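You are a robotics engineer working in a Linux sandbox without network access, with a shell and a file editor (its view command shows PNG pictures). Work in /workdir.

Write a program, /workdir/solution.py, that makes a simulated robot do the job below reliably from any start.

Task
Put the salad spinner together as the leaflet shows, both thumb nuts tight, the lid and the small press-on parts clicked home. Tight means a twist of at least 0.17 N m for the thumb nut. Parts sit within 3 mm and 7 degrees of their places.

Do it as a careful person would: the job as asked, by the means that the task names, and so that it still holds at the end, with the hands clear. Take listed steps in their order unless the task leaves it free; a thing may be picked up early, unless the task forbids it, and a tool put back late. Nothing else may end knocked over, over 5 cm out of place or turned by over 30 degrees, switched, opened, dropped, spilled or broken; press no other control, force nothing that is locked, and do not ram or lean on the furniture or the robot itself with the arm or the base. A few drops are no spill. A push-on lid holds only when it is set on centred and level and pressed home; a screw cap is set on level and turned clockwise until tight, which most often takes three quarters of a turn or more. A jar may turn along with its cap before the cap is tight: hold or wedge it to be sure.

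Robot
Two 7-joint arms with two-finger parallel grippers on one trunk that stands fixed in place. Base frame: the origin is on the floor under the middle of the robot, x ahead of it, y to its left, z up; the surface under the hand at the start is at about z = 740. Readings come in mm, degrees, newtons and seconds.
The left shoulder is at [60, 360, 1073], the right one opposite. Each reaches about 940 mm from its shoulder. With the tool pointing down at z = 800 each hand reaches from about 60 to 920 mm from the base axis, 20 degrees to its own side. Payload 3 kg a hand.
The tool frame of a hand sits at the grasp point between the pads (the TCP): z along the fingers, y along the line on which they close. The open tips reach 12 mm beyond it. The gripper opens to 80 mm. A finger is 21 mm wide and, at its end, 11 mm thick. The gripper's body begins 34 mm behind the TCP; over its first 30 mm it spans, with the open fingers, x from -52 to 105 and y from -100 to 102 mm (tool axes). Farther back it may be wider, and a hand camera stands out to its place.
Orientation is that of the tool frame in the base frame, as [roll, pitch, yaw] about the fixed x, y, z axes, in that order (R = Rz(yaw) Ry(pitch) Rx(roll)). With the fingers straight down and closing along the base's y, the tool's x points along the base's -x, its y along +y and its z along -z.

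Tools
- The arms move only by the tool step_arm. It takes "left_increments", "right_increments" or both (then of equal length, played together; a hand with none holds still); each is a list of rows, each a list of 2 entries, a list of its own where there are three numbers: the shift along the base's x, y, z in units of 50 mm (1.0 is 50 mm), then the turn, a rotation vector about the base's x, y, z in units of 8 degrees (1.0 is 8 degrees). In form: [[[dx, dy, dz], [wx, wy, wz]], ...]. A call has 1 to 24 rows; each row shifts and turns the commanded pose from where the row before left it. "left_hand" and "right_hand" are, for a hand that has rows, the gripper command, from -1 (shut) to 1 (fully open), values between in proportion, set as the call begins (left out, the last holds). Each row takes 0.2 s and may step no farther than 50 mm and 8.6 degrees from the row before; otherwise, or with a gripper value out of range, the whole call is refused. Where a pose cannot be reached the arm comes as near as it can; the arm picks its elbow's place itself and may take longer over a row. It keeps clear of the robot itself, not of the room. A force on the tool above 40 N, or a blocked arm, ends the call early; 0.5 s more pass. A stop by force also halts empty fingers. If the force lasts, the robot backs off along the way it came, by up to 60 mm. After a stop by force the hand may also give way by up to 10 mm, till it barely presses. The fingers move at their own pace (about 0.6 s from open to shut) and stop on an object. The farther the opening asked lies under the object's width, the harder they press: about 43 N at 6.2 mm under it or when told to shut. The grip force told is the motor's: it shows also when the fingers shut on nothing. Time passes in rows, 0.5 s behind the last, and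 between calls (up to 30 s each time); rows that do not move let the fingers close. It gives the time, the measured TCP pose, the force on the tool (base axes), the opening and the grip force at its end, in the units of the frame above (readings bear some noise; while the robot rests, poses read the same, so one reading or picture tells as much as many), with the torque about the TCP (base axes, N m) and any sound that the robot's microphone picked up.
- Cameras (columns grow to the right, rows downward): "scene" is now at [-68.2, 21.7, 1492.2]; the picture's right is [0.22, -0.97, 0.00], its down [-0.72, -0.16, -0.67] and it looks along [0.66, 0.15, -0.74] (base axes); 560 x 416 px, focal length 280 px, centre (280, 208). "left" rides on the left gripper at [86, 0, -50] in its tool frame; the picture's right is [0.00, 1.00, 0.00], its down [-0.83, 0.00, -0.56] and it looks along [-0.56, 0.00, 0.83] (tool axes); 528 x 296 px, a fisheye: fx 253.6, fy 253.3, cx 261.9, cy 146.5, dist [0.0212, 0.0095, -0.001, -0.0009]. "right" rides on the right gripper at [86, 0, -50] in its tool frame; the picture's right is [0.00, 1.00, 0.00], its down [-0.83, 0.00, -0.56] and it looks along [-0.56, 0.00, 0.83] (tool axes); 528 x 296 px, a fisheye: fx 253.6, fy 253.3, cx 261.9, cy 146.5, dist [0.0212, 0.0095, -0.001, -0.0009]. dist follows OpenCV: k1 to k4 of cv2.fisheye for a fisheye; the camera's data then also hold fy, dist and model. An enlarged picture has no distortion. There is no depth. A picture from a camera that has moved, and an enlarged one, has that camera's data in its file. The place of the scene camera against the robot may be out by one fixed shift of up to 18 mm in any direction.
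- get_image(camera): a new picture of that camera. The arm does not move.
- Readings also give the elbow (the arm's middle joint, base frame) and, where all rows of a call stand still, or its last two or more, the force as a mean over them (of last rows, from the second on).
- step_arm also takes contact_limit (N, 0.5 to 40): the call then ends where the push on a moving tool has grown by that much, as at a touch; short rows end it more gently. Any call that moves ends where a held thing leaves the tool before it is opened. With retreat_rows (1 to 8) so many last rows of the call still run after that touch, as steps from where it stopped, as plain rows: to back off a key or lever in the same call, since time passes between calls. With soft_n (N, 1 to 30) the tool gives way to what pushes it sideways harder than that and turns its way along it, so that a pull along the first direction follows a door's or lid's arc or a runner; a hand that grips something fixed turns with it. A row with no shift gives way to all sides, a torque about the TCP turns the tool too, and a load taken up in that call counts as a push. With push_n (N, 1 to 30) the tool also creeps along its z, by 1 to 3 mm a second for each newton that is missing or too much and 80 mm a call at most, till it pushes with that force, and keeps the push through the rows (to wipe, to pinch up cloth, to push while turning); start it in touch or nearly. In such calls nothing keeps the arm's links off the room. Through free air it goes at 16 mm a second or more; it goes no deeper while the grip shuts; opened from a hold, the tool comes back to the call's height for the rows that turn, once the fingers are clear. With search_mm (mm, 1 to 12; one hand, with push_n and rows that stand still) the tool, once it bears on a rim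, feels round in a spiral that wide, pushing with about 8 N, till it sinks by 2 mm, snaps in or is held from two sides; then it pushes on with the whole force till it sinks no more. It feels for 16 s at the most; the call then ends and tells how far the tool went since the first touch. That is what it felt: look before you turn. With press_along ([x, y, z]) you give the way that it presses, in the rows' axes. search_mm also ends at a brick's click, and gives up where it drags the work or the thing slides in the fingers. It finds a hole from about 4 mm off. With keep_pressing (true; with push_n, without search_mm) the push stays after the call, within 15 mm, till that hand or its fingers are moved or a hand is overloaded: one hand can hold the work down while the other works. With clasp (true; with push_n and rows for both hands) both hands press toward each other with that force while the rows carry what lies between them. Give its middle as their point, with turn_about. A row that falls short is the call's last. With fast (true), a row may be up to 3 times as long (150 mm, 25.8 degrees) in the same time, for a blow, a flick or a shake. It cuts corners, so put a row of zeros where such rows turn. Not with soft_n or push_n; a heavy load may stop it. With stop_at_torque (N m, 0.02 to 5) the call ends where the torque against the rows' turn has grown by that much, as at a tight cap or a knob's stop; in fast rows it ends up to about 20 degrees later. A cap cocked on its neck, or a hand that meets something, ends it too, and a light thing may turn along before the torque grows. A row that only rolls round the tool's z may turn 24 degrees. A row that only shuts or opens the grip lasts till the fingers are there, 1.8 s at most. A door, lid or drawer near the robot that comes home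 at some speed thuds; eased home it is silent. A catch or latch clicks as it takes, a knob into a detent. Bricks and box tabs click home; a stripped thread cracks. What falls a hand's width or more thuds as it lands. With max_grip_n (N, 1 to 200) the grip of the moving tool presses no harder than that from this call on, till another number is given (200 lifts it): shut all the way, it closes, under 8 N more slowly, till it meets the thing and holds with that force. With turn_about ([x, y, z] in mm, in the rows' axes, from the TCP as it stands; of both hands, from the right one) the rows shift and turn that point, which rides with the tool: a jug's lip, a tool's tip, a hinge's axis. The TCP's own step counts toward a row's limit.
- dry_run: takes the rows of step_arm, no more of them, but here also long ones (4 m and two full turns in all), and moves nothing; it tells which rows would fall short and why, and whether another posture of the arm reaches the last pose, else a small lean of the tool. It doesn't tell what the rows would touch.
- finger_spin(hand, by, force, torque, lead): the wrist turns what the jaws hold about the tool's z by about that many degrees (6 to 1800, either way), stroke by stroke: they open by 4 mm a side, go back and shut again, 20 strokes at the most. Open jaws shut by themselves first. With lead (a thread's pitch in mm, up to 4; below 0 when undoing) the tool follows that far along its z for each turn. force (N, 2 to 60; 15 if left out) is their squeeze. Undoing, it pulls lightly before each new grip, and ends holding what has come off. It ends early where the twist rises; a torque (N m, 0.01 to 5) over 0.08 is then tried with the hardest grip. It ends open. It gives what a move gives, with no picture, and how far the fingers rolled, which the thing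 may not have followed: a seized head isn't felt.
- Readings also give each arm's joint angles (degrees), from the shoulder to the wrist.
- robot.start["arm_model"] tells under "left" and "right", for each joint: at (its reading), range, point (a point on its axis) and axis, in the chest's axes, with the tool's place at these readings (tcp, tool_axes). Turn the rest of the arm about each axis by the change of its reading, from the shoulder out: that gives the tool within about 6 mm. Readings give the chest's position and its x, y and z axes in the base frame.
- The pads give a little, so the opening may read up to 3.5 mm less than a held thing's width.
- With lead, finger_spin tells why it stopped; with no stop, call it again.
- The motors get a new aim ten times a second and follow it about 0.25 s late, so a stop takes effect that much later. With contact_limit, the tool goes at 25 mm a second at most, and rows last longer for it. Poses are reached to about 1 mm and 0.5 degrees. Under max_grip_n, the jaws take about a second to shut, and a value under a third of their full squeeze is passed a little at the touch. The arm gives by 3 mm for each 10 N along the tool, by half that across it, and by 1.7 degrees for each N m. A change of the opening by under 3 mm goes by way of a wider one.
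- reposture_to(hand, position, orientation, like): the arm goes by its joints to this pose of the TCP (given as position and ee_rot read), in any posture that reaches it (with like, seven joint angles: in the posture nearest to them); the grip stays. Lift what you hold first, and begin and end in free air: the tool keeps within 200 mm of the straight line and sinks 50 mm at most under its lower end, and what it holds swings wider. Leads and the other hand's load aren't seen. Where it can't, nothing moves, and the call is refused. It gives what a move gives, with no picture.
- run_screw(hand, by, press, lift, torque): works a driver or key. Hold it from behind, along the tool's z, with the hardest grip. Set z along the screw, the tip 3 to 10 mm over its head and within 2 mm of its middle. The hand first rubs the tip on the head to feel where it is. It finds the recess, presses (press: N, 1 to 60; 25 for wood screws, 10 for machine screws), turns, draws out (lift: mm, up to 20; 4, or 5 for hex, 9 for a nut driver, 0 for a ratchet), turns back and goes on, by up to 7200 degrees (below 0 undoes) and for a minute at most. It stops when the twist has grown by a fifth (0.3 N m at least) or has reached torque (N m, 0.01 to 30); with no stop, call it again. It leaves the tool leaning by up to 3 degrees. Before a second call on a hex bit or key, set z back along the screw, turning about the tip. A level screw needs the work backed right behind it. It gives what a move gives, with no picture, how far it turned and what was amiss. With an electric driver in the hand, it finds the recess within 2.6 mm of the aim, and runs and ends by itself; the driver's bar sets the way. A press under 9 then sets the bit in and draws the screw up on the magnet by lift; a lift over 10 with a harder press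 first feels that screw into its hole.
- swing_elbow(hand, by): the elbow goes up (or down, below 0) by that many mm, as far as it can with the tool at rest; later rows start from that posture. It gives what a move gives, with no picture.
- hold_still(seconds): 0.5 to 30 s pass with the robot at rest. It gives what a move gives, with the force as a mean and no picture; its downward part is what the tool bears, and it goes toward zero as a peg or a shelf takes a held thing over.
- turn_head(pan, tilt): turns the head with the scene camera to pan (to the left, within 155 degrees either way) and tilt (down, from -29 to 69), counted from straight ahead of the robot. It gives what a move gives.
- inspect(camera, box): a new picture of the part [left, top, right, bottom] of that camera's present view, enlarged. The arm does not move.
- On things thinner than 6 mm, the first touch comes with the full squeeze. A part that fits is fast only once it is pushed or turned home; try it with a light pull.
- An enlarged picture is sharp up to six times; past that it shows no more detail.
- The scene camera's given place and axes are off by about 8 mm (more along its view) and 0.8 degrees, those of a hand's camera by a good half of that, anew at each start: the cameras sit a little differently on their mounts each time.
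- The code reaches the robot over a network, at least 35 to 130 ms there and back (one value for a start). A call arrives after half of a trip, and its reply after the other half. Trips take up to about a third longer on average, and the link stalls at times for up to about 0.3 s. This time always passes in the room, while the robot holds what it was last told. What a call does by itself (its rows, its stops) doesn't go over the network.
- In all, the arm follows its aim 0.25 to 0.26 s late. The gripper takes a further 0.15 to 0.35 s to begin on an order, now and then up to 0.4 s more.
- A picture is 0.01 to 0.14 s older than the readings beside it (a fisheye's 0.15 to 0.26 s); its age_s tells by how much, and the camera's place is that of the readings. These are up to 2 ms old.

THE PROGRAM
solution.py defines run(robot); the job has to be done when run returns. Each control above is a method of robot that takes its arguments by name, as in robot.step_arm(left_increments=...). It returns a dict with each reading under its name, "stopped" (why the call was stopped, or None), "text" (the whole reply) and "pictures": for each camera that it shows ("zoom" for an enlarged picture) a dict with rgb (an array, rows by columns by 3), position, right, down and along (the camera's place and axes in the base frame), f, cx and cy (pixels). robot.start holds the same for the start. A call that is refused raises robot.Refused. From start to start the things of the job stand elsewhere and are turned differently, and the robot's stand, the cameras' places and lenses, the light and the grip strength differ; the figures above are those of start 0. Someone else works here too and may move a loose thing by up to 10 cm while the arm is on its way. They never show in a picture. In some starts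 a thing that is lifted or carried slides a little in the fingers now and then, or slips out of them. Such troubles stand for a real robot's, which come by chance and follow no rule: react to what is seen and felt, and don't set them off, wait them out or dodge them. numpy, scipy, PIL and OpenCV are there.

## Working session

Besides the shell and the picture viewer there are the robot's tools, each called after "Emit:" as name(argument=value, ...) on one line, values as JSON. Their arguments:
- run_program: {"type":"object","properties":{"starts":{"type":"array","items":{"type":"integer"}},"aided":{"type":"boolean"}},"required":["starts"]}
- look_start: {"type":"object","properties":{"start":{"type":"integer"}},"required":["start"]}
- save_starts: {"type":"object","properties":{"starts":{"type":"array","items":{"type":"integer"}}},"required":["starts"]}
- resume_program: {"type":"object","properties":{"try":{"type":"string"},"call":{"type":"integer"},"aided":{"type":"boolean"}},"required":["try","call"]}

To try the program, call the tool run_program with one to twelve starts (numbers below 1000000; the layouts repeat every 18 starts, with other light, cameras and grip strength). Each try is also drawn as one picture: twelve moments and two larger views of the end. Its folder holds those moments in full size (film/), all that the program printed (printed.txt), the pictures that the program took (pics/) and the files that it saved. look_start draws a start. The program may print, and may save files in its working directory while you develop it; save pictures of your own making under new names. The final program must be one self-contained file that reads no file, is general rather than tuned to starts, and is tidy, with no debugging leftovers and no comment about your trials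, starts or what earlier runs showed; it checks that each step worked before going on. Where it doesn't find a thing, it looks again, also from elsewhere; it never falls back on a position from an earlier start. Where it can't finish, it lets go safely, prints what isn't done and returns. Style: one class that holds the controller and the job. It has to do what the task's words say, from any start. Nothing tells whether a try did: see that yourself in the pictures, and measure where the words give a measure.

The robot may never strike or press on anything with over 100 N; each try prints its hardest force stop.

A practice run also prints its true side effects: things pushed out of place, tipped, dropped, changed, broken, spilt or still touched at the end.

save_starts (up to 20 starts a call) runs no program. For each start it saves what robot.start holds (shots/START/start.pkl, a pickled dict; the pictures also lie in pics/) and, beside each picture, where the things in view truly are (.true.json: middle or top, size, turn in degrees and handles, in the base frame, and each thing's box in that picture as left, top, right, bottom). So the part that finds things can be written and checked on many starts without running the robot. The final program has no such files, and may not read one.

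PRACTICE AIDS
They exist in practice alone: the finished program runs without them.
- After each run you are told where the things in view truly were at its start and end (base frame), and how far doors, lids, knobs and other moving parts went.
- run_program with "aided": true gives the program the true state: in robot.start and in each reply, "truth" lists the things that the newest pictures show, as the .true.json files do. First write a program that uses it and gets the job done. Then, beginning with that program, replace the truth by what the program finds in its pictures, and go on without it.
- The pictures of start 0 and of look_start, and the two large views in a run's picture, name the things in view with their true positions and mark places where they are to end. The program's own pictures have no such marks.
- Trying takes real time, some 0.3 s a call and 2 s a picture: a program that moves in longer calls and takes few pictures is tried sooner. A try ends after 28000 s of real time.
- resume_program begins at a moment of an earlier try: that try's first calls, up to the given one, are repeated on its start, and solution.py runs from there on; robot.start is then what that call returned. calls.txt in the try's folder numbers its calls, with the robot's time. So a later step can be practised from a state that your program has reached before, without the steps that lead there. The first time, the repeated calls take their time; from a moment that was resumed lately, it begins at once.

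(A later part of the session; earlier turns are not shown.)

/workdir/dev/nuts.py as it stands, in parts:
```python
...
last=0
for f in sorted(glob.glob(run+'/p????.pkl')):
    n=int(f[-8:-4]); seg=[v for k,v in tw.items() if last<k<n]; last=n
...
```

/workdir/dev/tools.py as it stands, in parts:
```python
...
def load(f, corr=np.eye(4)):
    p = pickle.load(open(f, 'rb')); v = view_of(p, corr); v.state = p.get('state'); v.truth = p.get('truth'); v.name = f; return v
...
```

```bash
cd /workdir; cat dev/lg.py; python dev/lg.py 043_1 158-246 | cut -c1-210
```

```text
"""lg.py RUN_start a-b [a-b ...] [/regex]  compact log"""
import sys, re, glob
run = glob.glob('/workdir/runs/%s*' % sys.argv[1] if '_' not in sys.argv[1] else '/workdir/runs/%s_start%s' % tuple(sys.argv[1].split('_')))[0]
rs = [tuple(map(int, a.split('-'))) for a in sys.argv[2:] if a[0] != '/']; pat = [a[1:] for a in sys.argv[2:] if a[0] == '/']
cnt = {}
for l in open(run + '/log.txt'):
    m = re.match(r'#(\d+)', l)
    if not m: continue
    n = int(m[1])
    if rs and not any(a <= n <= b for a, b in rs): continue
    if pat and not re.search(pat[0], l): continue
    if not pat and re.search(r'settle<|SAVED|inspect|travel<park|found |calibrate|from_above', l): continue
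    if not pat and 'locate' in l and (cnt.__setitem__(n, cnt.get(n, 0) + 1) or cnt[n] > 4): continue
    l = re.sub(r' \d+s ', ' ', l, count=1); l = re.sub(r'(\w+(<\w+)?)(<[\w<]*)? \[', r'\1 [', l, count=1); l = re.sub(r'\.0\b', '', l); l = re.sub(r'(-?\d{9})\.\d\b(?=[,\]] ?[^\[]*\] F)', r'\1', l)
    if 'roll' not in l: l = re.sub(r' M \[[^]]*\]', '', l)
    l = re.sub(r"\{'stopped': 'stopped in row (\d+) \(\w+ hand\): the force on the tool changed[^']*'", r'TOUCH\1{', l); l = re.sub(r"'hardest press of base, trunk or arm so far'", 'hp', l)
    l = re.sub(r'\s+', ' ', l).replace(', ', ' ').replace('[ ', '[').replace(' ]', ']').replace(' 0. 0.]', ']').replace('. ', ' ').replace('{}', '')
    print(l[:190])
#158 l sink<work_in [725.6 216 860.2] [179.9 0.6 -155.3] F [0.2 0 0.3] w 28.2 TOUCH4 
#159 l squeeze<let_go [725.6 216 860.1] [179.9 0.6 -155.3] F [-0.2 0.3 0.1] w 36.4 
#160 l check<insert [726.2 214.7 905.4] [179.9 0.6 -155.3] F [-0.6 -0.7 0.4] w 36.4 
#161 locate lid [725.3 216 828 -176.] moved [-0 0.1 0 0 0 -0.] score 0.63 327 
#161 locate lid [725.3 216 828 -176.] moved [0 0 0 0 0 -0.] score 0.63 332 
#161 locate lid [725.3 216 828 -176.] moved [0 0 0 0 0 -0.] score 0.63 332 
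#161 locate small gear [725.2 215.6 844.7 78.5 0.8 1.3] moved [0.1 0.5 -0.8 -0.5 1.5 0.3] score 0.75 247 
#161 FITTED small gear clicked False [725.1 215.2 845.5 78.5] [([725 216 850] [845 855] -102 0)] 
#161 INSERT idler gear 
#161 PLAN idler gear [632.4 45.4 744 8.1] cost 7 ('left' array([632.4 45.4 761.6 8.1 -16  180.]) (0 0) array([630  0  744  87.7 0  0.])) 
#162 l travel<fetch [726.3 215.2 934] [179.9 0.6 -155.3] F [-0.5 -0.2 0.6] w 36.4 
#163 l travel<fetch [643 66.8 949.9] [180 -14.5 30.3] F [-0.1 -0.1 1.1] w 44.4 
#164 l travel<fetch [632 45.7 949.2] [-179.7 -16.4 7.7] F [0.5 0.3 0.1] w 44.4 
#165 l travel<fetch [632.2 46.8 933.4] [179.7 -15.8 8.6] F [-0.3 0.2 0.2] w 44.4 
#166 l travel<fetch [632 44.9 803.1] [-179.8 -15.8 7.9] F [0.1 0.2 0.9] w 44.4 
#167 locate idler gear [631.5 46.3 744 8.1] moved [-0.8 0.9 0 0 0 -3.9] score 0.56 293 
#168 l sink<grasp [631 46.7 766.7] [-179.8 -16.3 7.9] F [0.7 -0.9 0.6] w 44.4 
#169 l sink<grasp [631.3 45.9 760.5] [179.7 -16.2 8.1] F [-0.3 -1.3 -0.2] w 44.4 
#170 l squeeze<close_on [631.5 46.3 760.6] [179.7 -15.9 7.9] F [0.1 0.2 0.6] w 37 
#171 l squeeze<close_on [631.3 46.4 760.8] [179.7 -15.8 8.2] F [-0.6 0.1 0.1] w 48.1 
#171 FAILED idler gear the idler gear was not gripped [([632 44 749] [744 754] -173 0)] 
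#172 r squeeze<free_hands [599.8 -622.3 1089.5] [180 0.2 -89.7] F [0.5 -0.2 0.4] w 39.5 
#195 locate nut 1 [746.4 -169.2 744 0.1] moved [1.5 3 0 0 0 0.1] score 0.92 132 
#195 locate nut 1 [746.4 -169.2 744 0.1] moved [1.5 3 0 0 0 0.1] score 0.92 132 
#195 locate crank [863 118.2 740 -12.9] moved [0.8 -1.5 0 0 0 167.1] score 0.85 136 
#195 locate cap [866.6 114.9 740 -0.3] moved [4.5 -4.8 0 0 0 -0.3] score 0.61 115 
#195 INSERT idler gear 
#195 PLAN idler gear [632.6 44.4 744 8.5] cost 6.8 ('left' array([632.6 44.4 761.6 98.5 16  180.]) (0 0) array([630  0  744  -2.3 0  0.])) 
#196 l travel<fetch [635.2 41.5 944.8] [-179.7 15.8 98.7] F [1.1 1 1.3] w 44.1 
#197 l travel<fetch [631.5 45.2 935] [179.8 16.4 98.2] F [-0.3 -0.1 -0.3] w 44.1 
#198 l travel<fetch [634.2 45.3 804.3] [179.9 15.8 98.3] F [-0.1 0 0.3] w 44.1 
#199 locate idler gear [631.4 44.5 744 8.1] moved [-1.2 0.1 0 0 0 -3.9] score 0.51 267 
#201 l sink<grasp [631.8 44.1 787] [-179.7 15.6 98.3] F [0.4 0.5 1.4] w 44.1 TOUCH6 
#201 FAILED idler gear the fingers met something on their way to the idler gear [([632 44 749] [744 754] -173 0)] 
#227 locate nut 1 [746.3 -169.2 744 0.1] moved [0.6 2.8 0 0 0 0.1] score 0.93 132 
#227 locate nut 1 [746.3 -169.2 744 0.1] moved [0.6 2.8 0 0 0 0.1] score 0.93 132 
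#227 locate crank [863 118.3 740 -12.9] moved [1.2 -1.3 0 0 0 167.1] score 0.85 136 
#227 locate cap [867.6 119.2 740 -0.] moved [5.8 -0.3 0 0 0 -0.] score 0.58 115 
#227 INSERT idler gear 
#227 PLAN idler gear [632.6 44.4 744 7.9] cost 7.7 ('left' array([632.6 44.4 762.4 -172.1 24  180.]) (0 0) array([630  0  744  -92.3 0  0.])) 
#228 l travel<fetch [644.2 91.7 952.7] [-179.9 19.8 175.6] F [0 1.5 -0.5] w 44.1 
#229 l travel<fetch [634.7 44 950.6] [179.9 23.8 -172.1] F [-0.2 0.7 -0.5] w 44.1 
#230 l swing_elbow lift_elbow<travel [634.9 44.8 950.4] [179.9 23.8 -172.3] F [0.1 0.2 -0.3] w 44.1 
#231 l swing_elbow lift_elbow<travel [634.8 44.6 950.4] [179.9 23.8 -172.3] F [0 0.1 0.4] w 44.1 
#232 l swing_elbow lift_elbow<travel [634.8 44.6 950.4] [179.9 23.8 -172.3] F [-0.1 -0.3 0.9] w 44.1 
#233 l travel<fetch [633.1 45.3 933.5] [-180 23.8 -171.7] F [0 1.1 0] w 44.1 
#234 l travel<fetch [631.6 43.9 802.6] [180 24.3 -172.3] F [-0.5 -0.1 0.9] w 44.1 
#235 locate idler gear [632 43.9 744 7.9] moved [-0.6 -0.5 0 0 0 -4.1] score 0.56 252 
#236 l sink<grasp [631.2 42.1 767] [179.9 23.8 -172.2] F [-1.3 -0.1 0.4] w 44.1 
#238 l sink<grasp [632.3 44.5 762.5] [-179.5 24.3 -172] F [-0.6 1.2 0] w 44.1 
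#239 l squeeze<close_on [632.1 44.2 762.5] [-179.4 24.4 -171.9] F [-0.1 -0.1 0] w 36.8 
#240 l travel<put_down [632.1 44.8 791.1] [-179.6 24.3 -171.9] F [-0.2 -0.5 -2.2] w 37.1 
#241 l travel<put_down [628.5 -0.8 956.8] [-179.9 23.7 87.6] F [-0.4 1.1 0] w 0 
#241 FAILED idler gear the idler gear slipped out of the fingers [([633 52 761] [742 781] -168 90)] 
#242 l squeeze<free_hands [628.7 -0.7 956.7] [-179.9 23.8 87.8] F [0.2 0.5 0.7] w 10.2 
```

```bash
cd /workdir; cat dev/ov.py; python dev/ov.py 043_1 520 2 167 199 235 2>&1 | tail -3; ls -t v | head -3
```

```text
"""ov.py RUN size cols id:name[:truth] ... overlay of a mesh (job's fit or truth)"""
import sys, glob, pickle
from data import *
run = glob.glob('/workdir/runs/%03d_*' % int(sys.argv[1]))[0] if sys.argv[1].isdigit() else '/workdir/runs/' + sys.argv[1]
size, cols = int(sys.argv[2]), int(sys.argv[3]); ims = []
for a in sys.argv[4:]:
    n, name, *more = a.split(':')
    f = run + '/p%04d.pkl' % int(n); v = getview(f); p = pickle.load(open(f, 'rb'))
    im = np.ascontiguousarray(v.rgb).copy(); k = 2; im = cv2.resize(im, None, fx=k, fy=k, interpolation=cv2.INTER_CUBIC)
    if name:
        name = name.replace('_', ' ')
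        T = pose(*(lambda x: (x[:3], *x[3:]))([float(x) for x in more[0].split(',')])) if more else p['job']['things'][name]
        line = visible(v, KINDS[name].mesh, T, (), 150)
        for u in project(v, carry(T, line.points)): cv2.circle(im, tuple(((u + .5) * k).astype(int)), 1, (0, 255, 0), -1)
    im = cv2.resize(im[::-1, ::-1], (size, size), interpolation=cv2.INTER_AREA); cv2.putText(im, a[:20], (3, 14), 0, .5, (255, 255, 0), 1); ims.append(im)
mont(ims, '/workdir/v/m.png', cols, rot=False)
    n, name, *more = a.split(':')
    ^^^^^^^^^^^^^^
ValueError: not enough values to unpack (expected at least 2, got 1)
m.png
m2.png
leaf2.png
```

```bash
cd /workdir/dev; python ov.py 043_start1 520 3 167: 199: 235: 167:idler_gear:631.5,46.3,744,8.1 199:idler_gear:631.4,44.5,744,8.1 235:idler_gear:632,43.9,744,7.9 2>&1 | tail -3
```

```text
(no output)
```

View /workdir/v/m.png

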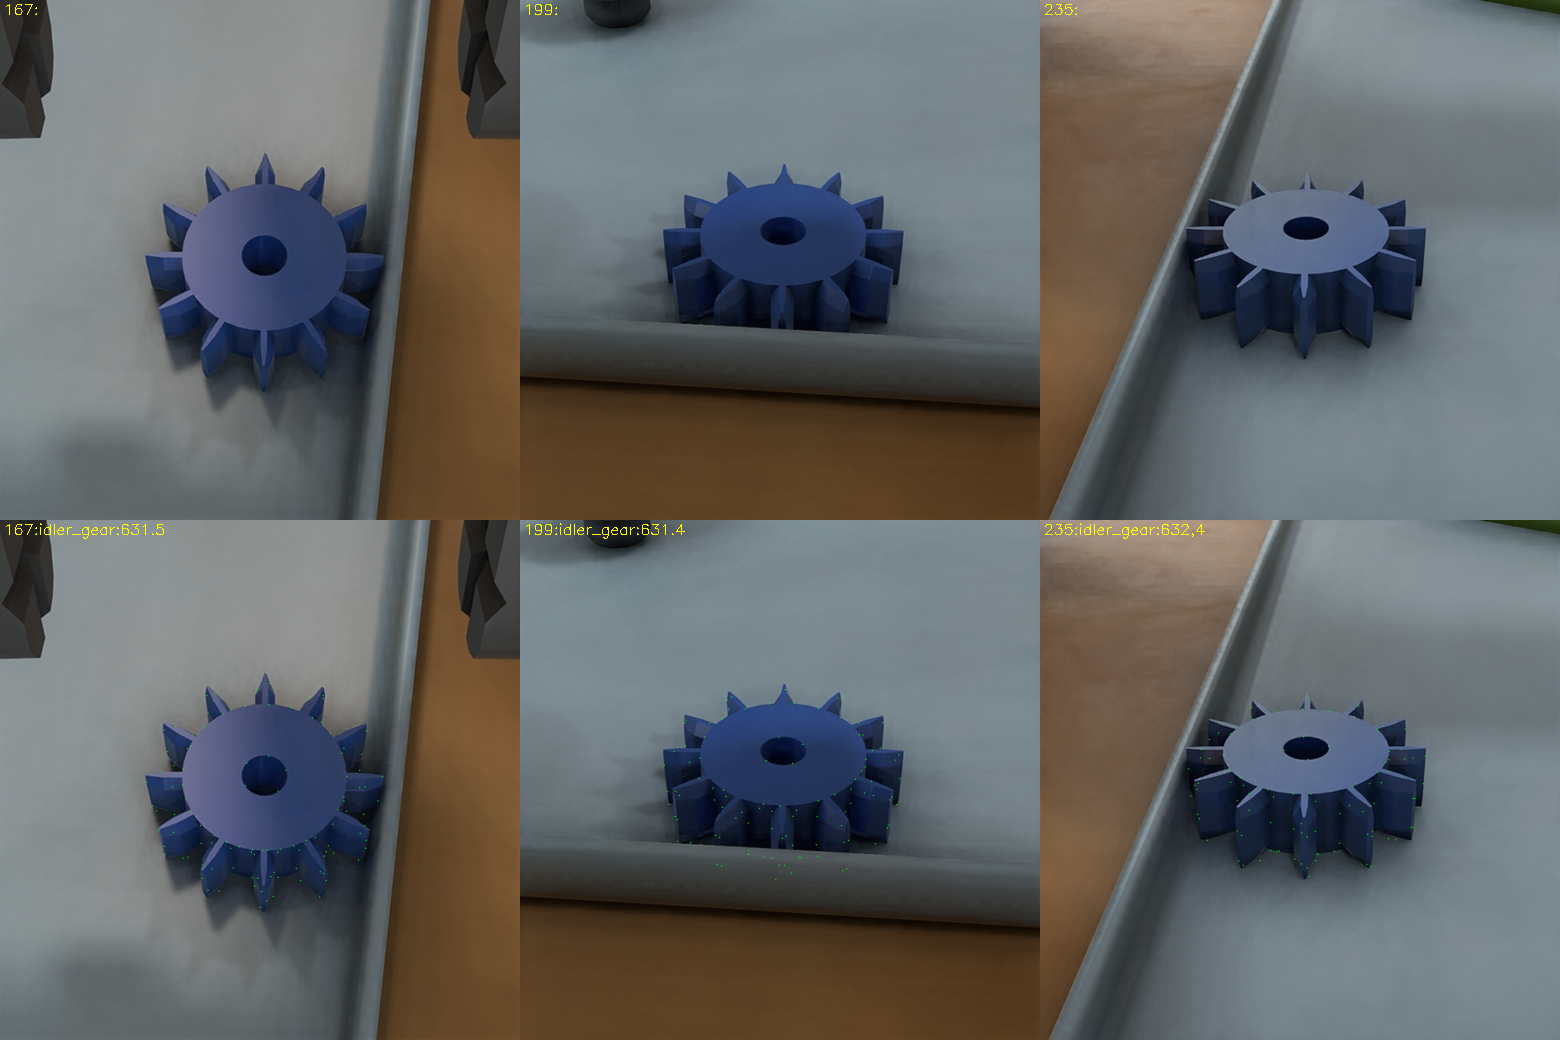

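```bash
cd /workdir; grep -h "FAILED" runs/043_start{3,5,14}/log.txt | cut -c1-200; python dev/lg.py 043_14 345-368 | cut -c1-200
```

```text
#63 137s FAILED bush the bush is no longer where it was [([694.0, -119.0, 752.0], [744.0, 760.0], 13.0, 0)]
#398 711s FAILED nut 1 the nut 1 is no longer where it was [([610.0, -422.0, 747.0], [740.0, 754.0], 42.0, 0), ([462.0, -172.0, 747.0], [740.0, 754.0], 77.0, 0)]
#593 1078s FAILED nut 2 the spinner is no longer where it was [([508.0, 80.0, 868.0], [861.0, 875.0], 59.0, 0), ([637.0, 131.0, 891.0], [884.0, 898.0], -41.0, 0)]
#772 1407s FAILED button the spinner is no longer where it was [([546.0, 118.0, 895.0], [884.0, 907.0], -66.0, 0)]
#905 1615s FAILED button not found: lid [([589.0, -180.0, 755.0], [744.0, 767.0], -8.0, 0)]
#1002 1774s FAILED button not found: lid [([589.0, -180.0, 755.0], [744.0, 767.0], -8.0, 0)]
#225 360s FAILED small gear the small gear does not go home [([754.0, 302.0, 859.0], [853.0, 864.0], 151.0, 1)]
#492 826s FAILED nut 2 something is in the way of the left hand [([682.0, 271.0, 868.0], [861.0, 875.0], -24.0, 0), ([759.0, 153.0, 747.0], [740.0, 754.0], -135.0, 0)]
#650 1112s FAILED button the spinner is no longer where it was [([728.0, 358.0, 896.0], [884.0, 908.0], -153.0, 1)]
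#367 709s FAILED nut 2 the spinner is no longer where it was [([589.0, 248.0, 892.0], [885.0, 899.0], -157.0, 0), ([616.0, 598.0, 868.0], [861.0, 875.0], 111.0, 0)]
#504 977s FAILED button the spinner is no longer where it was [([672.0, 585.0, 896.0], [885.0, 908.0], 141.0, 0)]
#595 1140s FAILED crank the crank slipped out of the fingers [([517.0, -345.0, 753.0], [740.0, 767.0], 97.0, 0)]
#763 1418s FAILED grip the grip does not sit at home [([743.0, 598.0, 750.0], [740.0, 761.0], 119.0, 90)]
#766 1421s FAILED grip the grip is no longer where it was [([743.0, 598.0, 750.0], [740.0, 761.0], 119.0, 90)]
#903 1660s FAILED grip the grip does not sit at home [([666.0, 472.0, 872.0], [857.0, 887.0], 101.0, 90)]
#345 r travel<put_down [703.3 -357.7 785.1] [-180 0 -2.3] F [0.2 0.1 -0.3] w 20.3 
#346 r travel<put_down [630.9 -139.7 953.8] [-179.8 0.1 -128.7] F [0.6 -0.4 -1] w 20.3 
#347 r travel<put_down [629.7 -139.4 807] [-179.8 0.2 -129.1] F [-0.5 -0.6 0.8] w 20.3 
#348 r travel<put_down [630.1 -140.3 783.3] [179.8 -0.3 -129.2] F [0.5 -0.3 0.1] w 20.3 
#349 r sink<put_down [629.9 -139.9 766] [-179.9 -0.1 -128.7] F [-0.3 0.2 0.6] w 20.3 
#350 r sink<put_down [629.8 -139.7 759.2] [179.9 0.2 -128.6] F [0.6 -0.3 0.6] w 20.3 TOUCH5 
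#351 r squeeze<let_go [630 -139.7 759.1] [179.9 0.2 -129] F [0.3 1.1 0.3] w 34.4 
#351 PLAN nut 2 [630 -140 744 0.] cost 0 ('left' array([630  -140  759.5 0  0  180.]) (0 0) None) 
#354 l travel<fetch [631.3 -139.9 949.3] [-179.7 0 -0.2] F [1 -0.3 0.4] w 31.6 {'heard': 'thud'} 
#355 l swing_elbow lift_elbow<travel [630.5 -140.7 950.2] [-179.9 -0.1 -0.2] F [0.6 -0.1 0] w 31.6 
#356 l travel<fetch [629.7 -140.5 800.5] [179.7 0 0.3] F [-1.2 -0.6 0.2] w 31.6 
#357 l travel<fetch [630.1 -138.9 798.7] [-179.7 0.1 -0.2] F [0 0.5 0.6] w 31.6 
#358 locate cap [629.1 -140.1 744 -0.8] moved [-0.9 -0.1 0 0 0 -0.8] score 0.34 301 
#358 locate cap [626.6 -139.9 754 -3.6 90 0.] moved [-9.9 0.1 0 -0 -0 176.4] score 0.30 304 
#358 locate nut 1 [628.1 -141.3 744 0.7] moved [-1.9 -1.3 0 0 0 0.7] score 0.46 334 
#358 locate nut 1 [625.9 -142.2 754.8 11.3 90 0.] moved [-11.1 -2.2 0 -0 0 -168.7] score 0.34 336 
#360 l sink<grasp [627.7 -140.8 764.4] [179.9 0 0.6] F [-1.5 0.4 0.2] w 31.6 
#361 l sink<grasp [628.8 -141.6 759] [179.9 0 0.6] F [-0.5 0.3 0.1] w 31.6 
#362 l squeeze<close_on [628 -141.3 760] [-179.8 0 0.6] F [0.3 1.7 0.5] w 21.1 
#363 l travel<aim [628.3 -141.1 789.2] [-179.8 0 0.6] F [0.7 0.1 -0.8] w 21.1 
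#364 l travel<aim [590 247.8 955.6] [-179.9 0 94] F [0.3 -0.1 -0.2] w 21.1 
#365 l travel<aim [589.3 247.8 939.2] [-179.8 0 93.8] F [0.3 0.5 -0.3] w 21.1 
#366 l travel<aim [588.6 247.6 900.3] [-179.8 0 93.8] F [0.4 0.2 0.4] w 21.1 
#367 locate nut 1 [588.1 247.3 884.6 93.9 -0 -0.2] moved [-0.5 -0.4 0.3 0.1 -0.2 -0.] score 0.73 280 
#367 locate nut 1 [585.7 247.4 881.2 93.9 -0.1 0.2] moved [-2.9 -0.2 2.9 0 0.2 0.] score 0.31 272 
#367 locate lid [604.5 194.3 828 164.1] moved [4.8 -2.9 0 0 0 0.1] score 0.03 192 
#367 locate lid [603.5 191.8 828 154.8] moved [-1 -2.5 0 0 0 -9.3] score 0.05 191 
#367 FAILED nut 2 the spinner is no longer where it was [([589 248 892] [885 899] -157 0) ([616 598 868] [861 875] 111 0)] 
#368 l travel<put_down [588.4 247.8 931] [-179.8 0 93.8] F [-0.1 -0.3 0] w 21.1 
```

```bash
cd /workdir; python dev/lg.py 043_14 585-596 | cut -c1-200; python dev/lg.py 043_14 596-910 "/PLAN|FITTED|FAILED|heard" | cut -c1-200
```

```text
#587 r travel<fetch [512.5 -367.8 949] [180 0.1 79.2] F [0.9 -0.7 0.9] w 38.3 
#588 r travel<fetch [511.6 -368.4 802.9] [-179.9 0.1 79.9] F [0.1 0.4 -0.1] w 38.3 
#589 locate crank [510.9 -369.2 740 79.2] moved [-0.8 -0.6 0 -0 -0 -100.8] score 0.74 318 
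#590 r sink<grasp [510.5 -370 760.2] [179.7 -0.1 79.5] F [0 0.6 0] w 38.3 
#592 r sink<grasp [510.9 -368.9 754.6] [-179.8 0.1 79] F [0.2 -0.3 0.1] w 38.3 
#593 r squeeze<close_on [511.6 -369.9 755.1] [179.9 -0.3 78.9] F [-0.1 -0.4 0.6] w 27.4 
#594 r travel<put_down [510.2 -369.6 784.3] [180 -0.3 79] F [-0.4 0.5 0.1] w 27.4 
#595 r travel<put_down [524.2 -293.4 955.1] [-179.8 -0.2 127.2] F [0.4 -0.7 -0.2] w 0.1 {'stopped': 'stopped in row 13 (right hand): the held thing left the tool' 'heard': 'thud'} 
#595 FAILED crank the crank slipped out of the fingers [([517 -345 753] [740 767] 97 0)] 
#596 r squeeze<free_hands [524.2 -293.4 955.1] [-179.8 -0.2 127.1] F [0.1 0.4 0.1] w 10.1 
#621 PLAN crank [518 -360.5 740 97.1] cost 0 ('right' array([518  -360.5 755.5 -82.9 0  180.]) (0 0) array([550  -120  744  56.1 0  0.])) 
#638 PLAN crank [550 -120 744 56.1] cost 0 ('left' array([550  -120  759.5 56.1 0  180.]) (0 0) None) 
#661 l sink<work_in [728.9 520.3 907.5] [-179.9 -1.8 37.7] F [0.8 0.2 2.4] w 27.4 TOUCH3{ 'heard': 'pop'} 
#662 l work_in<put_in [727.3 518.8 909.5] [-179.8 -1.8 37.8] F [0 -0.2 -0.3] w 27.4 {'heard': 'snap'} 
#668 FITTED crank clicked True [728.2 520.1 877.7 36.1] [([743 532 902] [882 922] 37 13)] 
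#668 PLAN cap [462.9 -237.1 740 -0.] cost 6.4 ('left' array([458.9 -237.1 755.5 -0  0  180.]) (-4 0) array([550 -140 744 0.])) 
#682 PLAN cap [550 -140 744 0.] cost 0 ('left' array([550  -140  759.5 0  0  180.]) (0 0) None) 
#702 l sink<work_in [727.2 519.8 923.4] [179.7 -0.7 85] F [-1 -0.3 1.8] w 18.7 TOUCH3{ 'heard': 'pop'} 
#703 l work_in<put_in [727 518.3 925.6] [179.7 -0.7 85] F [-0.2 -0.3 -0.9] w 18.7 {'heard': 'snap'} 
#711 FITTED cap clicked True [727.3 518.9 895 85.] [([730 519 915] [905 924] -88 14)] 
#711 PLAN grip [826.4 -147 740 -0.2] cost 3 ('right' array([826.4 -147  766  -0.2 -32  180.]) (0 0) array([650 -100 744 0.])) 
#730 PLAN grip [650 -100 744 0.] cost 0 ('left' array([650 -100 766 0 0 180.]) (0 0) None) 
#755 l squeeze<let_go [750.2 547 912.3] [-179.5 -0.7 32.2] F [0 -0.2 1.5] w 28.3 {'heard': 'thud thud'} 
#763 FAILED grip the grip does not sit at home [([743 598 750] [740 761] 119 90)] 
#763 PLAN grip [752.1 542.5 875.8 31.6 1.2 -2.4] cost 2.6 ('left' array([752  543.6 901.8 31.6 0  180.]) (0 4) None) 
#766 FAILED grip the grip is no longer where it was [([743 598 750] [740 761] 119 90)] 
#794 PLAN grip [739 611.9 751 -73.7 90 0.] cost 7.1 ('shove' array([-47.5 -82.3 0.])) 
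#806 PLAN grip [739 611.9 751 -73.7 90 0.] cost 0.7 ('left' array([743.2 597.5 755.7 16.3 8  180.]) (0 0) array([720.3 228.5 751  49.8 90  0.])) 
#821 PLAN grip [720.3 228.5 751 49.8 90 0.] cost 11 ('left' array([733.2 243.8 757.7 49.8 24  180.]) (0 0) array([720.3 228.5 740  0  0  0.])) 
#838 PLAN grip [720.3 228.5 740 0.] cost 0 ('left' array([720.3 228.5 762  0  0  180.]) (0 0) None) 
#903 FAILED grip the grip does not sit at home [([666 472 872] [857 887] 101 90)] 
```

```bash
cd /workdir; python dev/lg.py 043_14 648-668 | cut -c1-200;  python dev/lg.py 043_14 368-600 "/FITTED|FAILED|heard" | cut -c1-200; cd dev; python ov.py 043_start14 420 4 $(ls ../runs/043_start14/p06[4-9]*.pkl ../runs/043_start14/p07[0-6]*.pkl | sed 's/.*p0\([0-9]*\).pkl/\1:/' | tail -12)
```

```text
#648 l sink<grasp [549.4 -120.8 759.7] [-179.8 0.2 58.8] F [1.3 -0.4 0.3] w 38 
#649 l squeeze<close_on [549.4 -120.7 759.6] [-179.8 0.2 58.8] F [-0.3 -0.2 0.1] w 27.4 
#650 l travel<aim [548.5 -120.9 789.9] [-179.8 0.2 58.8] F [-0.5 0.2 -1] w 27.4 
#651 l travel<aim [727.3 518.4 953.9] [-179.9 -0.2 74.8] F [-0.9 0.3 1.1] w 27.4 
#652 l travel<aim [729.3 518.9 946.8] [-179.6 0.4 74.8] F [-0.8 0.7 0.1] w 27.4 
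#653 locate crank [728.8 519.4 931.8 73.4 2.2 0.1] moved [-0 0 0.6 -1.9 0.4 -1.1] score 0.75 284 
#653 locate crank [728.8 519.3 929.2 73.4 -0.4 0.2] moved [-0.1 -0.1 4 0.6 -0.2 -1.1] score 0.48 283 
#653 locate lid [670.9 534.4 828 -14.6] moved [-1.3 0.7 0 0.] score 0.91 149 
#653 locate detail large gear [728 520.8 845.5 126.5] moved [1 1 0 0 0 -35.1] score 0.90 46 
#654 l sink<aim [727.5 519.7 922.5] [180 -1.8 38.2] F [-0.9 0.7 0.3] w 27.4 
#657 l sink<work_in [727.9 519.3 908.4] [-179.4 -1.6 38] F [0.5 0.2 1.1] w 27.4 TOUCH5 
#658 l work_in<put_in [727.7 520.1 911.6] [179.9 -1.8 38] F [1 -0.2 0.3] w 27.4 
#659 l sink<work_in [728.2 520.4 908] [-179.9 -2.4 37.5] F [0.2 -0.5 -0.5] w 27.4 TOUCH5 
#660 l work_in<put_in [728.6 520.1 907.7] [-179.7 -2.3 37.3] F [0.8 -0.2 6.5] w 27.4 
#661 l sink<work_in [728.9 520.3 907.5] [-179.9 -1.8 37.7] F [0.8 0.2 2.4] w 27.4 TOUCH3{ 'heard': 'pop'} 
#662 l work_in<put_in [727.3 518.8 909.5] [-179.8 -1.8 37.8] F [0 -0.2 -0.3] w 27.4 {'heard': 'snap'} 
#665 l sink<work_in [728.6 520.2 907.8] [-179.8 -1.9 37.9] F [1.9 1 1] w 27.4 TOUCH4 
#666 l squeeze<let_go [727.3 519.6 906.7] [-179.8 -1.9 37.9] F [-0.1 -0.7 -0.1] w 35.5 
#667 l check<insert [726.9 519.5 951.8] [-179.8 -1.9 37.9] F [0 0.4 0.3] w 35.5 
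#668 locate lid [671.2 534.1 828 -15.] moved [0.3 -0.3 0 0 0 -0.4] score 0.80 260 
#668 locate crank [727.5 520.6 883.7 36.1 0.3 0.9] moved [-0.7 0.5 6 0.6 0.8 0.] score 0.47 314 
#668 FITTED crank clicked True [728.2 520.1 877.7 36.1] [([743 532 902] [882 922] 37 13)] 
#668 INSERT cap 
#668 PLAN cap [462.9 -237.1 740 -0.] cost 6.4 ('left' array([458.9 -237.1 755.5 -0  0  180.]) (-4 0) array([550 -140 744 0.])) 
#488 FITTED nut 2 clicked False [692.9 537.3 861.9 -2.8] [([694 538 868] [861 875] 84 0) ([628 598 868] [861 875] 104 0)] 
#504 FAILED button the spinner is no longer where it was [([672 585 896] [885 908] 141 0)] 
#559 l sink<work_in [670.3 533.4 885.8] [179.9 -1.2 73.9] F [-2.4 -0.5 1.1] w 18.5 TOUCH5{ 'heard': 'snap'} 
#562 FITTED button clicked True [671.2 534.9 860.1 74.6] [([670 535 871] [860 883] 20 0)] 
#581 l sink<work_in [621.6 480.4 861.1] [-179.7 0.1 5.6] F [-4.3 -1.2 5.4] w 22.4 {'heard': 'snap'} 
#584 FITTED stopper clicked True [621.2 481 836.5 5.3] [([621 480 847] [836 858] -7 0)] 
#595 r travel<put_down [524.2 -293.4 955.1] [-179.8 -0.2 127.2] F [0.4 -0.7 -0.2] w 0.1 {'stopped': 'stopped in row 13 (right hand): the held thing left the tool' 'heard': 'thud'} 
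#595 FAILED crank the crank slipped out of the fingers [([517 -345 753] [740 767] 97 0)] 
```

View /workdir/v/m.png

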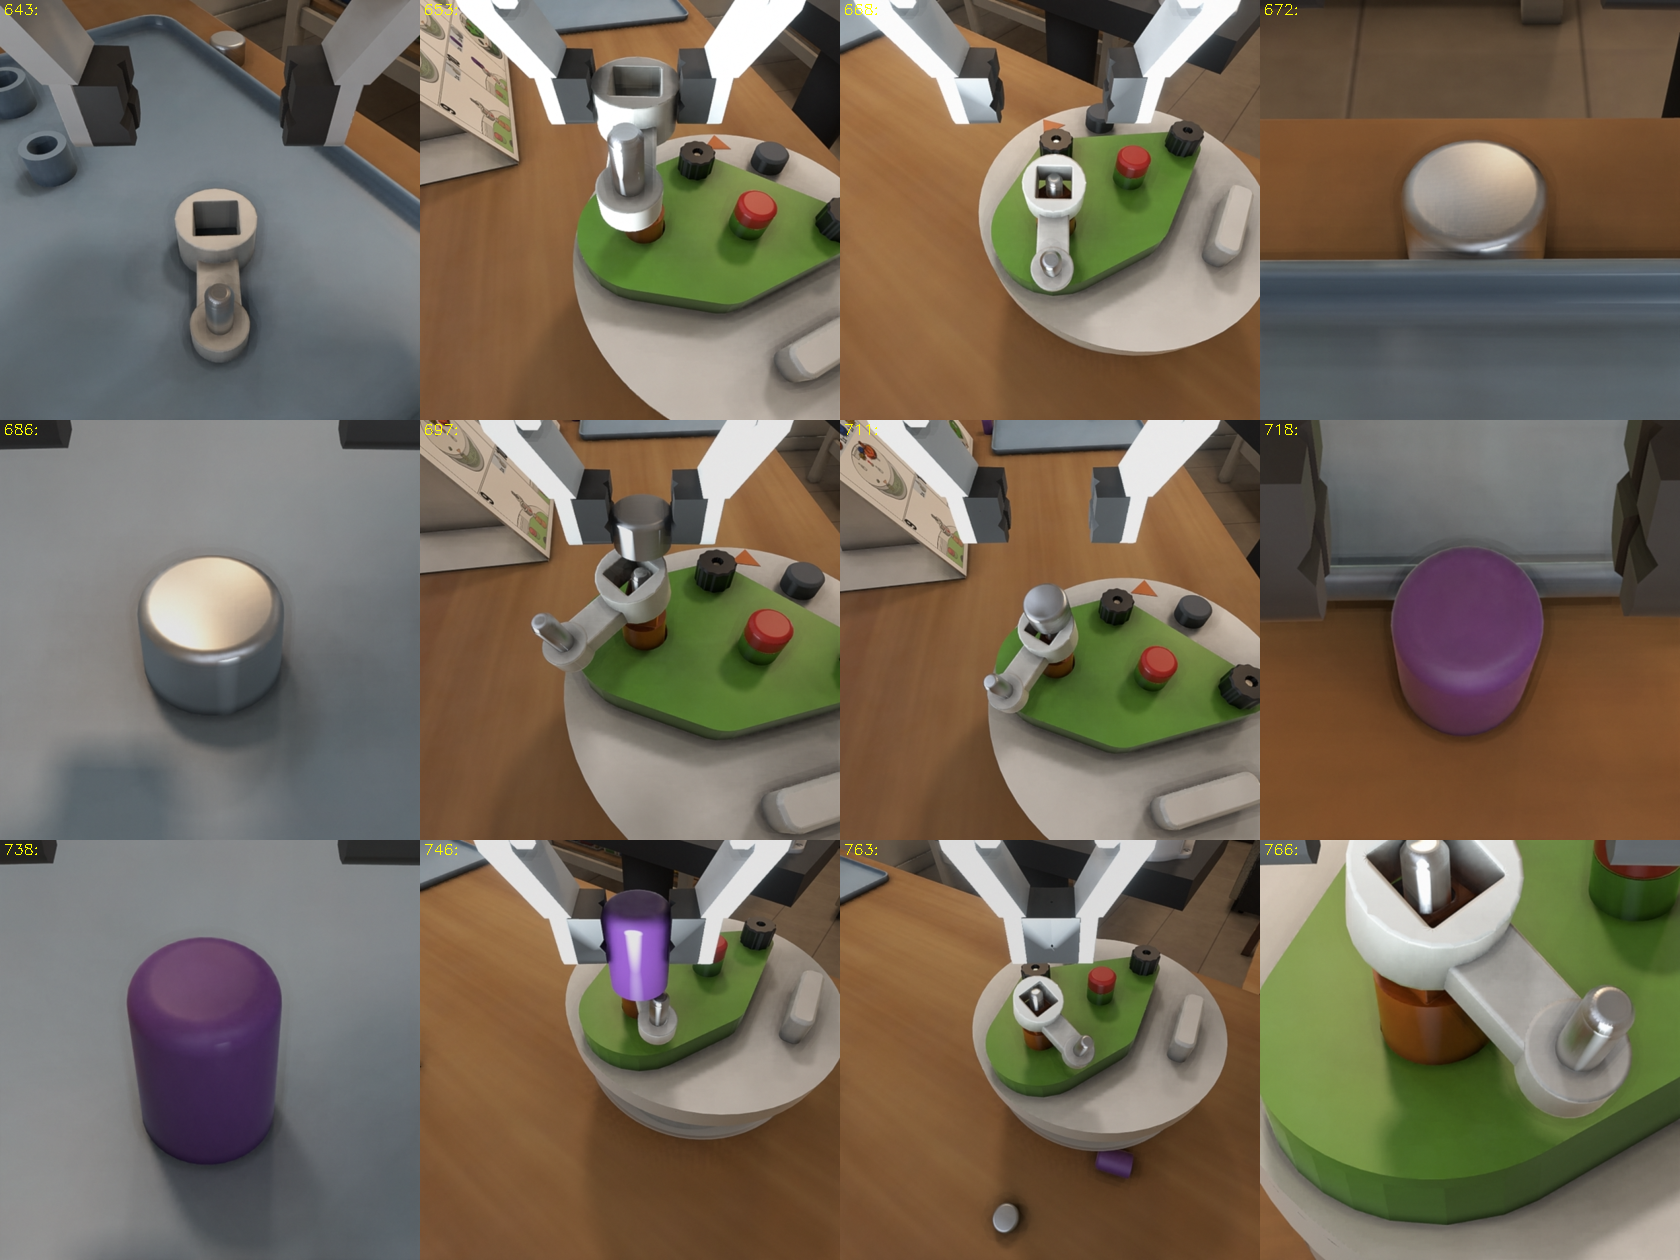

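```bash
cd /workdir/dev; cat > tr.py <<'EOF'
"""tr.py RUN_S a-b name...  truth of things at the pictures"""
import sys, glob, pickle
run = '/workdir/runs/%s_start%s' % tuple(sys.argv[1].split('_')); a, b = map(int, sys.argv[2].split('-'))
for f in sorted(glob.glob(run + '/p????.pkl')):
    n = int(f[-8:-4])
    if a <= n <= b:
        T = pickle.load(open(f, 'rb'))['truth'] or []
        o = [f"{t['name'].split()[-2:]} {[round(x) for x in t['centre']]} z{t['foot_top_z'][0]:.0f} y{t['yaw']:.0f} t{t['tilt']:.0f}".replace("'", '').replace(', ', ' ') for t in T if any(k in t['name'] for k in sys.argv[3:])]
        if o: print(n, ' | '.join(o))
EOF
python tr.py 043_14 640-770 large crank lid; grep -h "detail large" ../runs/0{36,37,39,43}*/log.txt | cut -c1-170; grep -c pop ../runs/0{36,37,39,43}*/log.txt; python ov.py 043_start14 900 1 653:
```

```text
643 [large gear] [728 520 869] z845 y167 t0 | [spinner crank] [558 -107 757] z744 y58 t0 | [spinner lid] [672 535 866] z827 y-15 t0
653 [large gear] [728 520 869] z845 y167 t0 | [spinner crank] [734 534 944] z930 y73 t2 | [spinner lid] [672 535 866] z827 y-15 t0
668 [large gear] [727 519 869] z845 y166 t0 | [spinner crank] [743 532 902] z882 y37 t13 | [spinner lid] [672 535 866] z827 y-16 t0
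672 [large gear] [727 519 869] z845 y166 t0 | [spinner crank] [743 532 902] z882 y37 t13 | [spinner lid] [672 535 866] z827 y-16 t0
686 [large gear] [727 519 869] z845 y166 t0 | [spinner crank] [743 532 902] z882 y37 t13 | [spinner lid] [672 535 866] z827 y-16 t0
697 [large gear] [727 519 869] z845 y166 t0 | [spinner crank] [743 532 902] z882 y37 t13 | [spinner lid] [672 535 866] z827 y-16 t0
711 [large gear] [728 519 869] z845 y166 t0 | [spinner crank] [741 534 901] z881 y50 t14 | [spinner lid] [672 535 866] z827 y-15 t0
718 [large gear] [728 519 869] z845 y166 t0 | [spinner crank] [741 534 901] z881 y50 t14 | [spinner lid] [672 535 866] z827 y-15 t0
738 [large gear] [728 519 869] z845 y166 t0 | [spinner crank] [741 534 901] z881 y50 t14 | [spinner lid] [672 535 866] z827 y-15 t0
746 [large gear] [728 519 869] z845 y166 t0 | [spinner crank] [741 534 901] z881 y50 t14 | [spinner lid] [672 535 866] z827 y-15 t0
763 [large gear] [728 519 869] z845 y164 t0 | [spinner crank] [734 537 895] z871 y77 t22 | [spinner lid] [672 535 866] z827 y-16 t0
766 [large gear] [728 519 869] z845 y164 t0 | [spinner crank] [734 537 895] z871 y77 t22 | [spinner lid] [672 535 866] z827 y-16 t0
#639 1092s    locate detail large gear [592.6 331.8 845.5 -65.9   0.    0. ] moved [  0.   0.   0.   0.   0. -42.] score 0.00 0
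#634 1031s    locate detail large gear [653.6 213.4 845.5 100.1   0.    0. ] moved [ 0.2  0.1  0.   0.   0.  20.3] score 0.78 360
#694 1285s    locate detail large gear [542.1 100.5 845.5  93.7   0.    0. ] moved [ 0.1  0.2  0.   0.   0.  17.6] score 0.76 359
#653 1247s    locate detail large gear [728.  520.8 845.5 126.5   0.    0. ] moved [  1.    1.    0.    0.    0.  -35.1] score 0.90 46
#760 1295s    locate detail large gear [785.5 271.3 845.5  -2.1   0.    0. ] moved [-0.4 -0.1  0.   0.   0.   2.6] score 0.90 345
../runs/036_start0/log.txt:0
../runs/037_start0/log.txt:0
../runs/037_start11/log.txt:0
../runs/037_start13/log.txt:0
../runs/037_start17/log.txt:0
../runs/037_start2/log.txt:0
../runs/037_start4/log.txt:0
../runs/039_start0/log.txt:0
../runs/039_start1/log.txt:0
../runs/039_start11/log.txt:0
../runs/039_start14/log.txt:0
../runs/039_start2/log.txt:0
../runs/039_start3/log.txt:0
../runs/039_start4/log.txt:0
../runs/039_start5/log.txt:0
../runs/039_start6/log.txt:0
../runs/039_start8/log.txt:0
../runs/043_start1/log.txt:0
../runs/043_start14/log.txt:2
../runs/043_start3/log.txt:0
../runs/043_start5/log.txt:1
```

View /workdir/v/m.png

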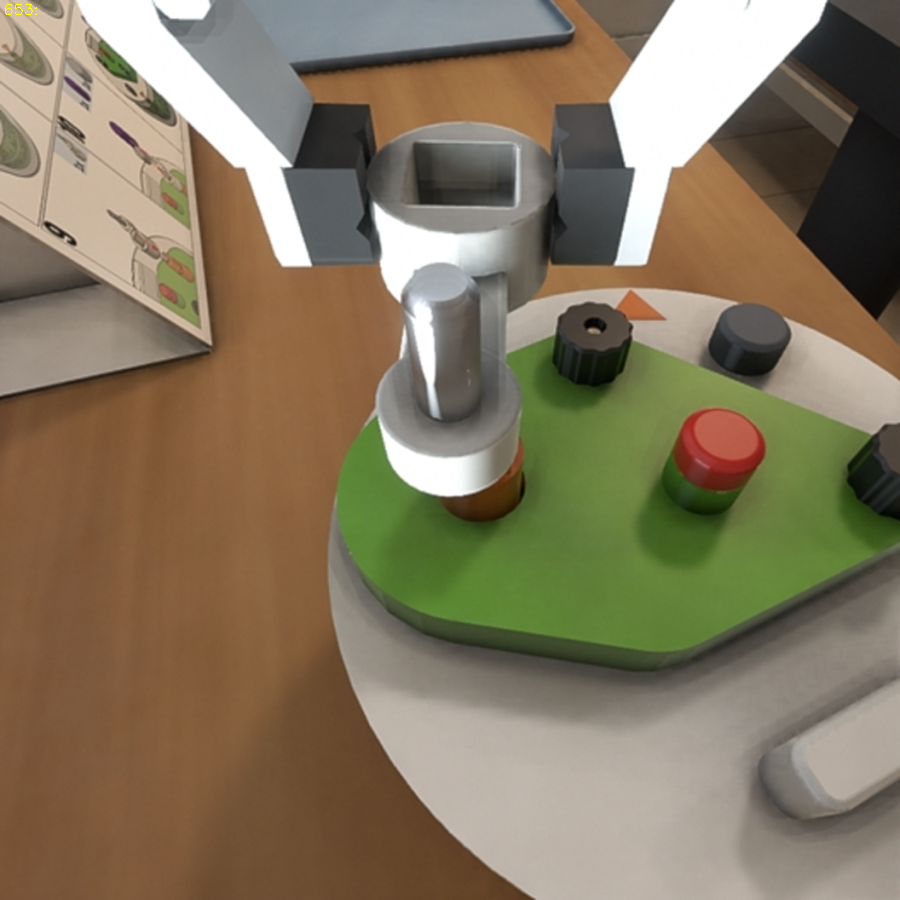

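```bash
cd /workdir; grep -h pop runs/043_start5/log.txt | cut -c1-260; python dev/lg.py 043_5 186-232 | cut -c1-170; python dev/tr.py 043_5 180-240 small basket
```

```text
#637 1092s l  travel<fetch<put_in<insert<insert<assemb [599.2, 92.6, 947.5] [179.7, -0.1, 74.2] F [-0.6, 0.5, -0.8] M [0.03, 0.03, 0.04] w 29.9 {'heard': 'pop'}
#192 l sink<work_in [753.6 302.5 869.8] [-179.6 1.3 -119.8] F [-2.4 -0.4 2.2] w 28.3 TOUCH4 
#193 l work_in<put_in [752.2 303.2 871.5] [179.7 0.6 -119.3] F [-0.1 0.1 -0.7] w 28.3 
#196 l sink<work_in [753.8 302.5 869.5] [-179.4 1.6 -119.7] F [-1.3 -1.6 1.4] w 28.3 TOUCH4 
#197 l work_in<put_in [752.4 303.3 871.6] [179.6 0.6 -119.3] F [-0.4 -2 1.4] w 28.3 
#201 l sink<work_in [752.6 302.5 869.4] [-179.2 1.2 -119.4] F [-1.2 -0.9 2] w 28.3 TOUCH4 
#202 l travel<aim [753.1 302.8 899.2] [-179.9 1.2 -119.4] F [0.1 -0.5 -0.3] w 28.3 
#203 l travel<aim [751.7 302.5 954.7] [-179.5 0.8 -119.4] F [-0.1 0.2 1.2] w 28.3 
#204 l travel<aim [753 303.6 938.3] [179.8 0.8 -119.9] F [-0.5 0.2 0.6] w 28.3 
#205 l travel<aim [753.5 302.5 897.8] [179.9 1 -119.6] F [1.6 -0.2 0.2] w 28.3 
#206 locate small gear [753.8 303.9 881.4 149.7 -0.1 -0.3] moved [-0.2 1.8 -0 -0.1 0.5 -0.4] score 0.62 259 
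#206 locate small gear [753.1 302.7 879.2 149.9 0.3 -0.7] moved [-0.9 0.6 3.8 0 -0.1 -0.2] score 0.47 263 
#206 locate lid [754.2 303.9 828 4.1] moved [0.1 0.1 0 0 0 0.3] score 0.82 283 
#206 locate detail basket [753.2 303.8 749.6 -28.8] moved [-0.2 0.1 0 0 0 4.4] score 0.74 400 
#207 l sink<aim [752.5 303.1 874.8] [-179.8 0.6 -118] F [-0.4 1.3 -0.3] w 28.3 
#210 l sink<work_in [753.6 302.8 871.7] [-179.7 0.7 -118.1] F [-0.9 -0.6 0.3] w 28.3 TOUCH2 
#211 l work_in<put_in [752.8 302.5 874.2] [179.6 0.7 -118.1] F [0.3 0.6 -0.3] w 28.3 
#212 l sink<work_in [753.2 302.6 870.4] [-179.4 1.4 -118.3] F [-1.6 -0.7 2.7] w 28.3 TOUCH4 
#213 l work_in<put_in [751.6 303.8 872.8] [179.5 0.4 -117.8] F [-0.1 0.5 0.5] w 28.3 
#218 l sink<work_in [753.8 302.2 870.7] [-179.3 1.1 -118] F [-2 -0.8 2] w 28.3 TOUCH4 
#219 l work_in<put_in [752.1 302.4 871.9] [179.3 0.5 -118.2] F [0.7 -1.7 0.4] w 28.3 
#225 l sink<work_in [753.5 302.4 870.3] [-179.1 1 -118.3] F [-0.6 0 0.1] w 28.3 TOUCH4 
#225 FAILED small gear the small gear does not go home [([754 302 859] [853 864] 151 1)] 
#226 l travel<put_down [752.7 302.3 900.3] [-179.9 1 -118.3] F [0.1 0.6 -1] w 28.3 
#227 l travel<put_down [508.4 182.6 954.5] [-180 0.7 98.7] F [0.7 -0.1 -1] w 28.3 
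#228 l travel<put_down [510.9 182.1 882.2] [-179.9 1.1 98.2] F [-1.3 0.1 0.1] w 28.3 
#229 l travel<put_down [507.7 178.8 778.6] [179.8 1 97.8] F [-0.4 -1 0.3] w 28.3 
#230 l sink<put_down [510.3 181.8 762.6] [179.9 0.9 98.3] F [0.2 0.1 0.4] w 28.3 
#231 l sink<put_down [509 182.2 756.4] [179.9 0.9 98.3] F [-0.5 -0.1 0.5] w 28.3 TOUCH5 
#232 l squeeze<let_go [509 182.2 756.4] [179.9 0.9 98.3] F [-0.1 0.1 -0.1] w 42.5 
180 [spinner basket] [753 303 802] z749 y-26 t0 | [small gear] [752 302 887] z882 y157 t0
206 [spinner basket] [753 303 802] z750 y-25 t0 | [small gear] [754 303 886] z881 y150 t1
```

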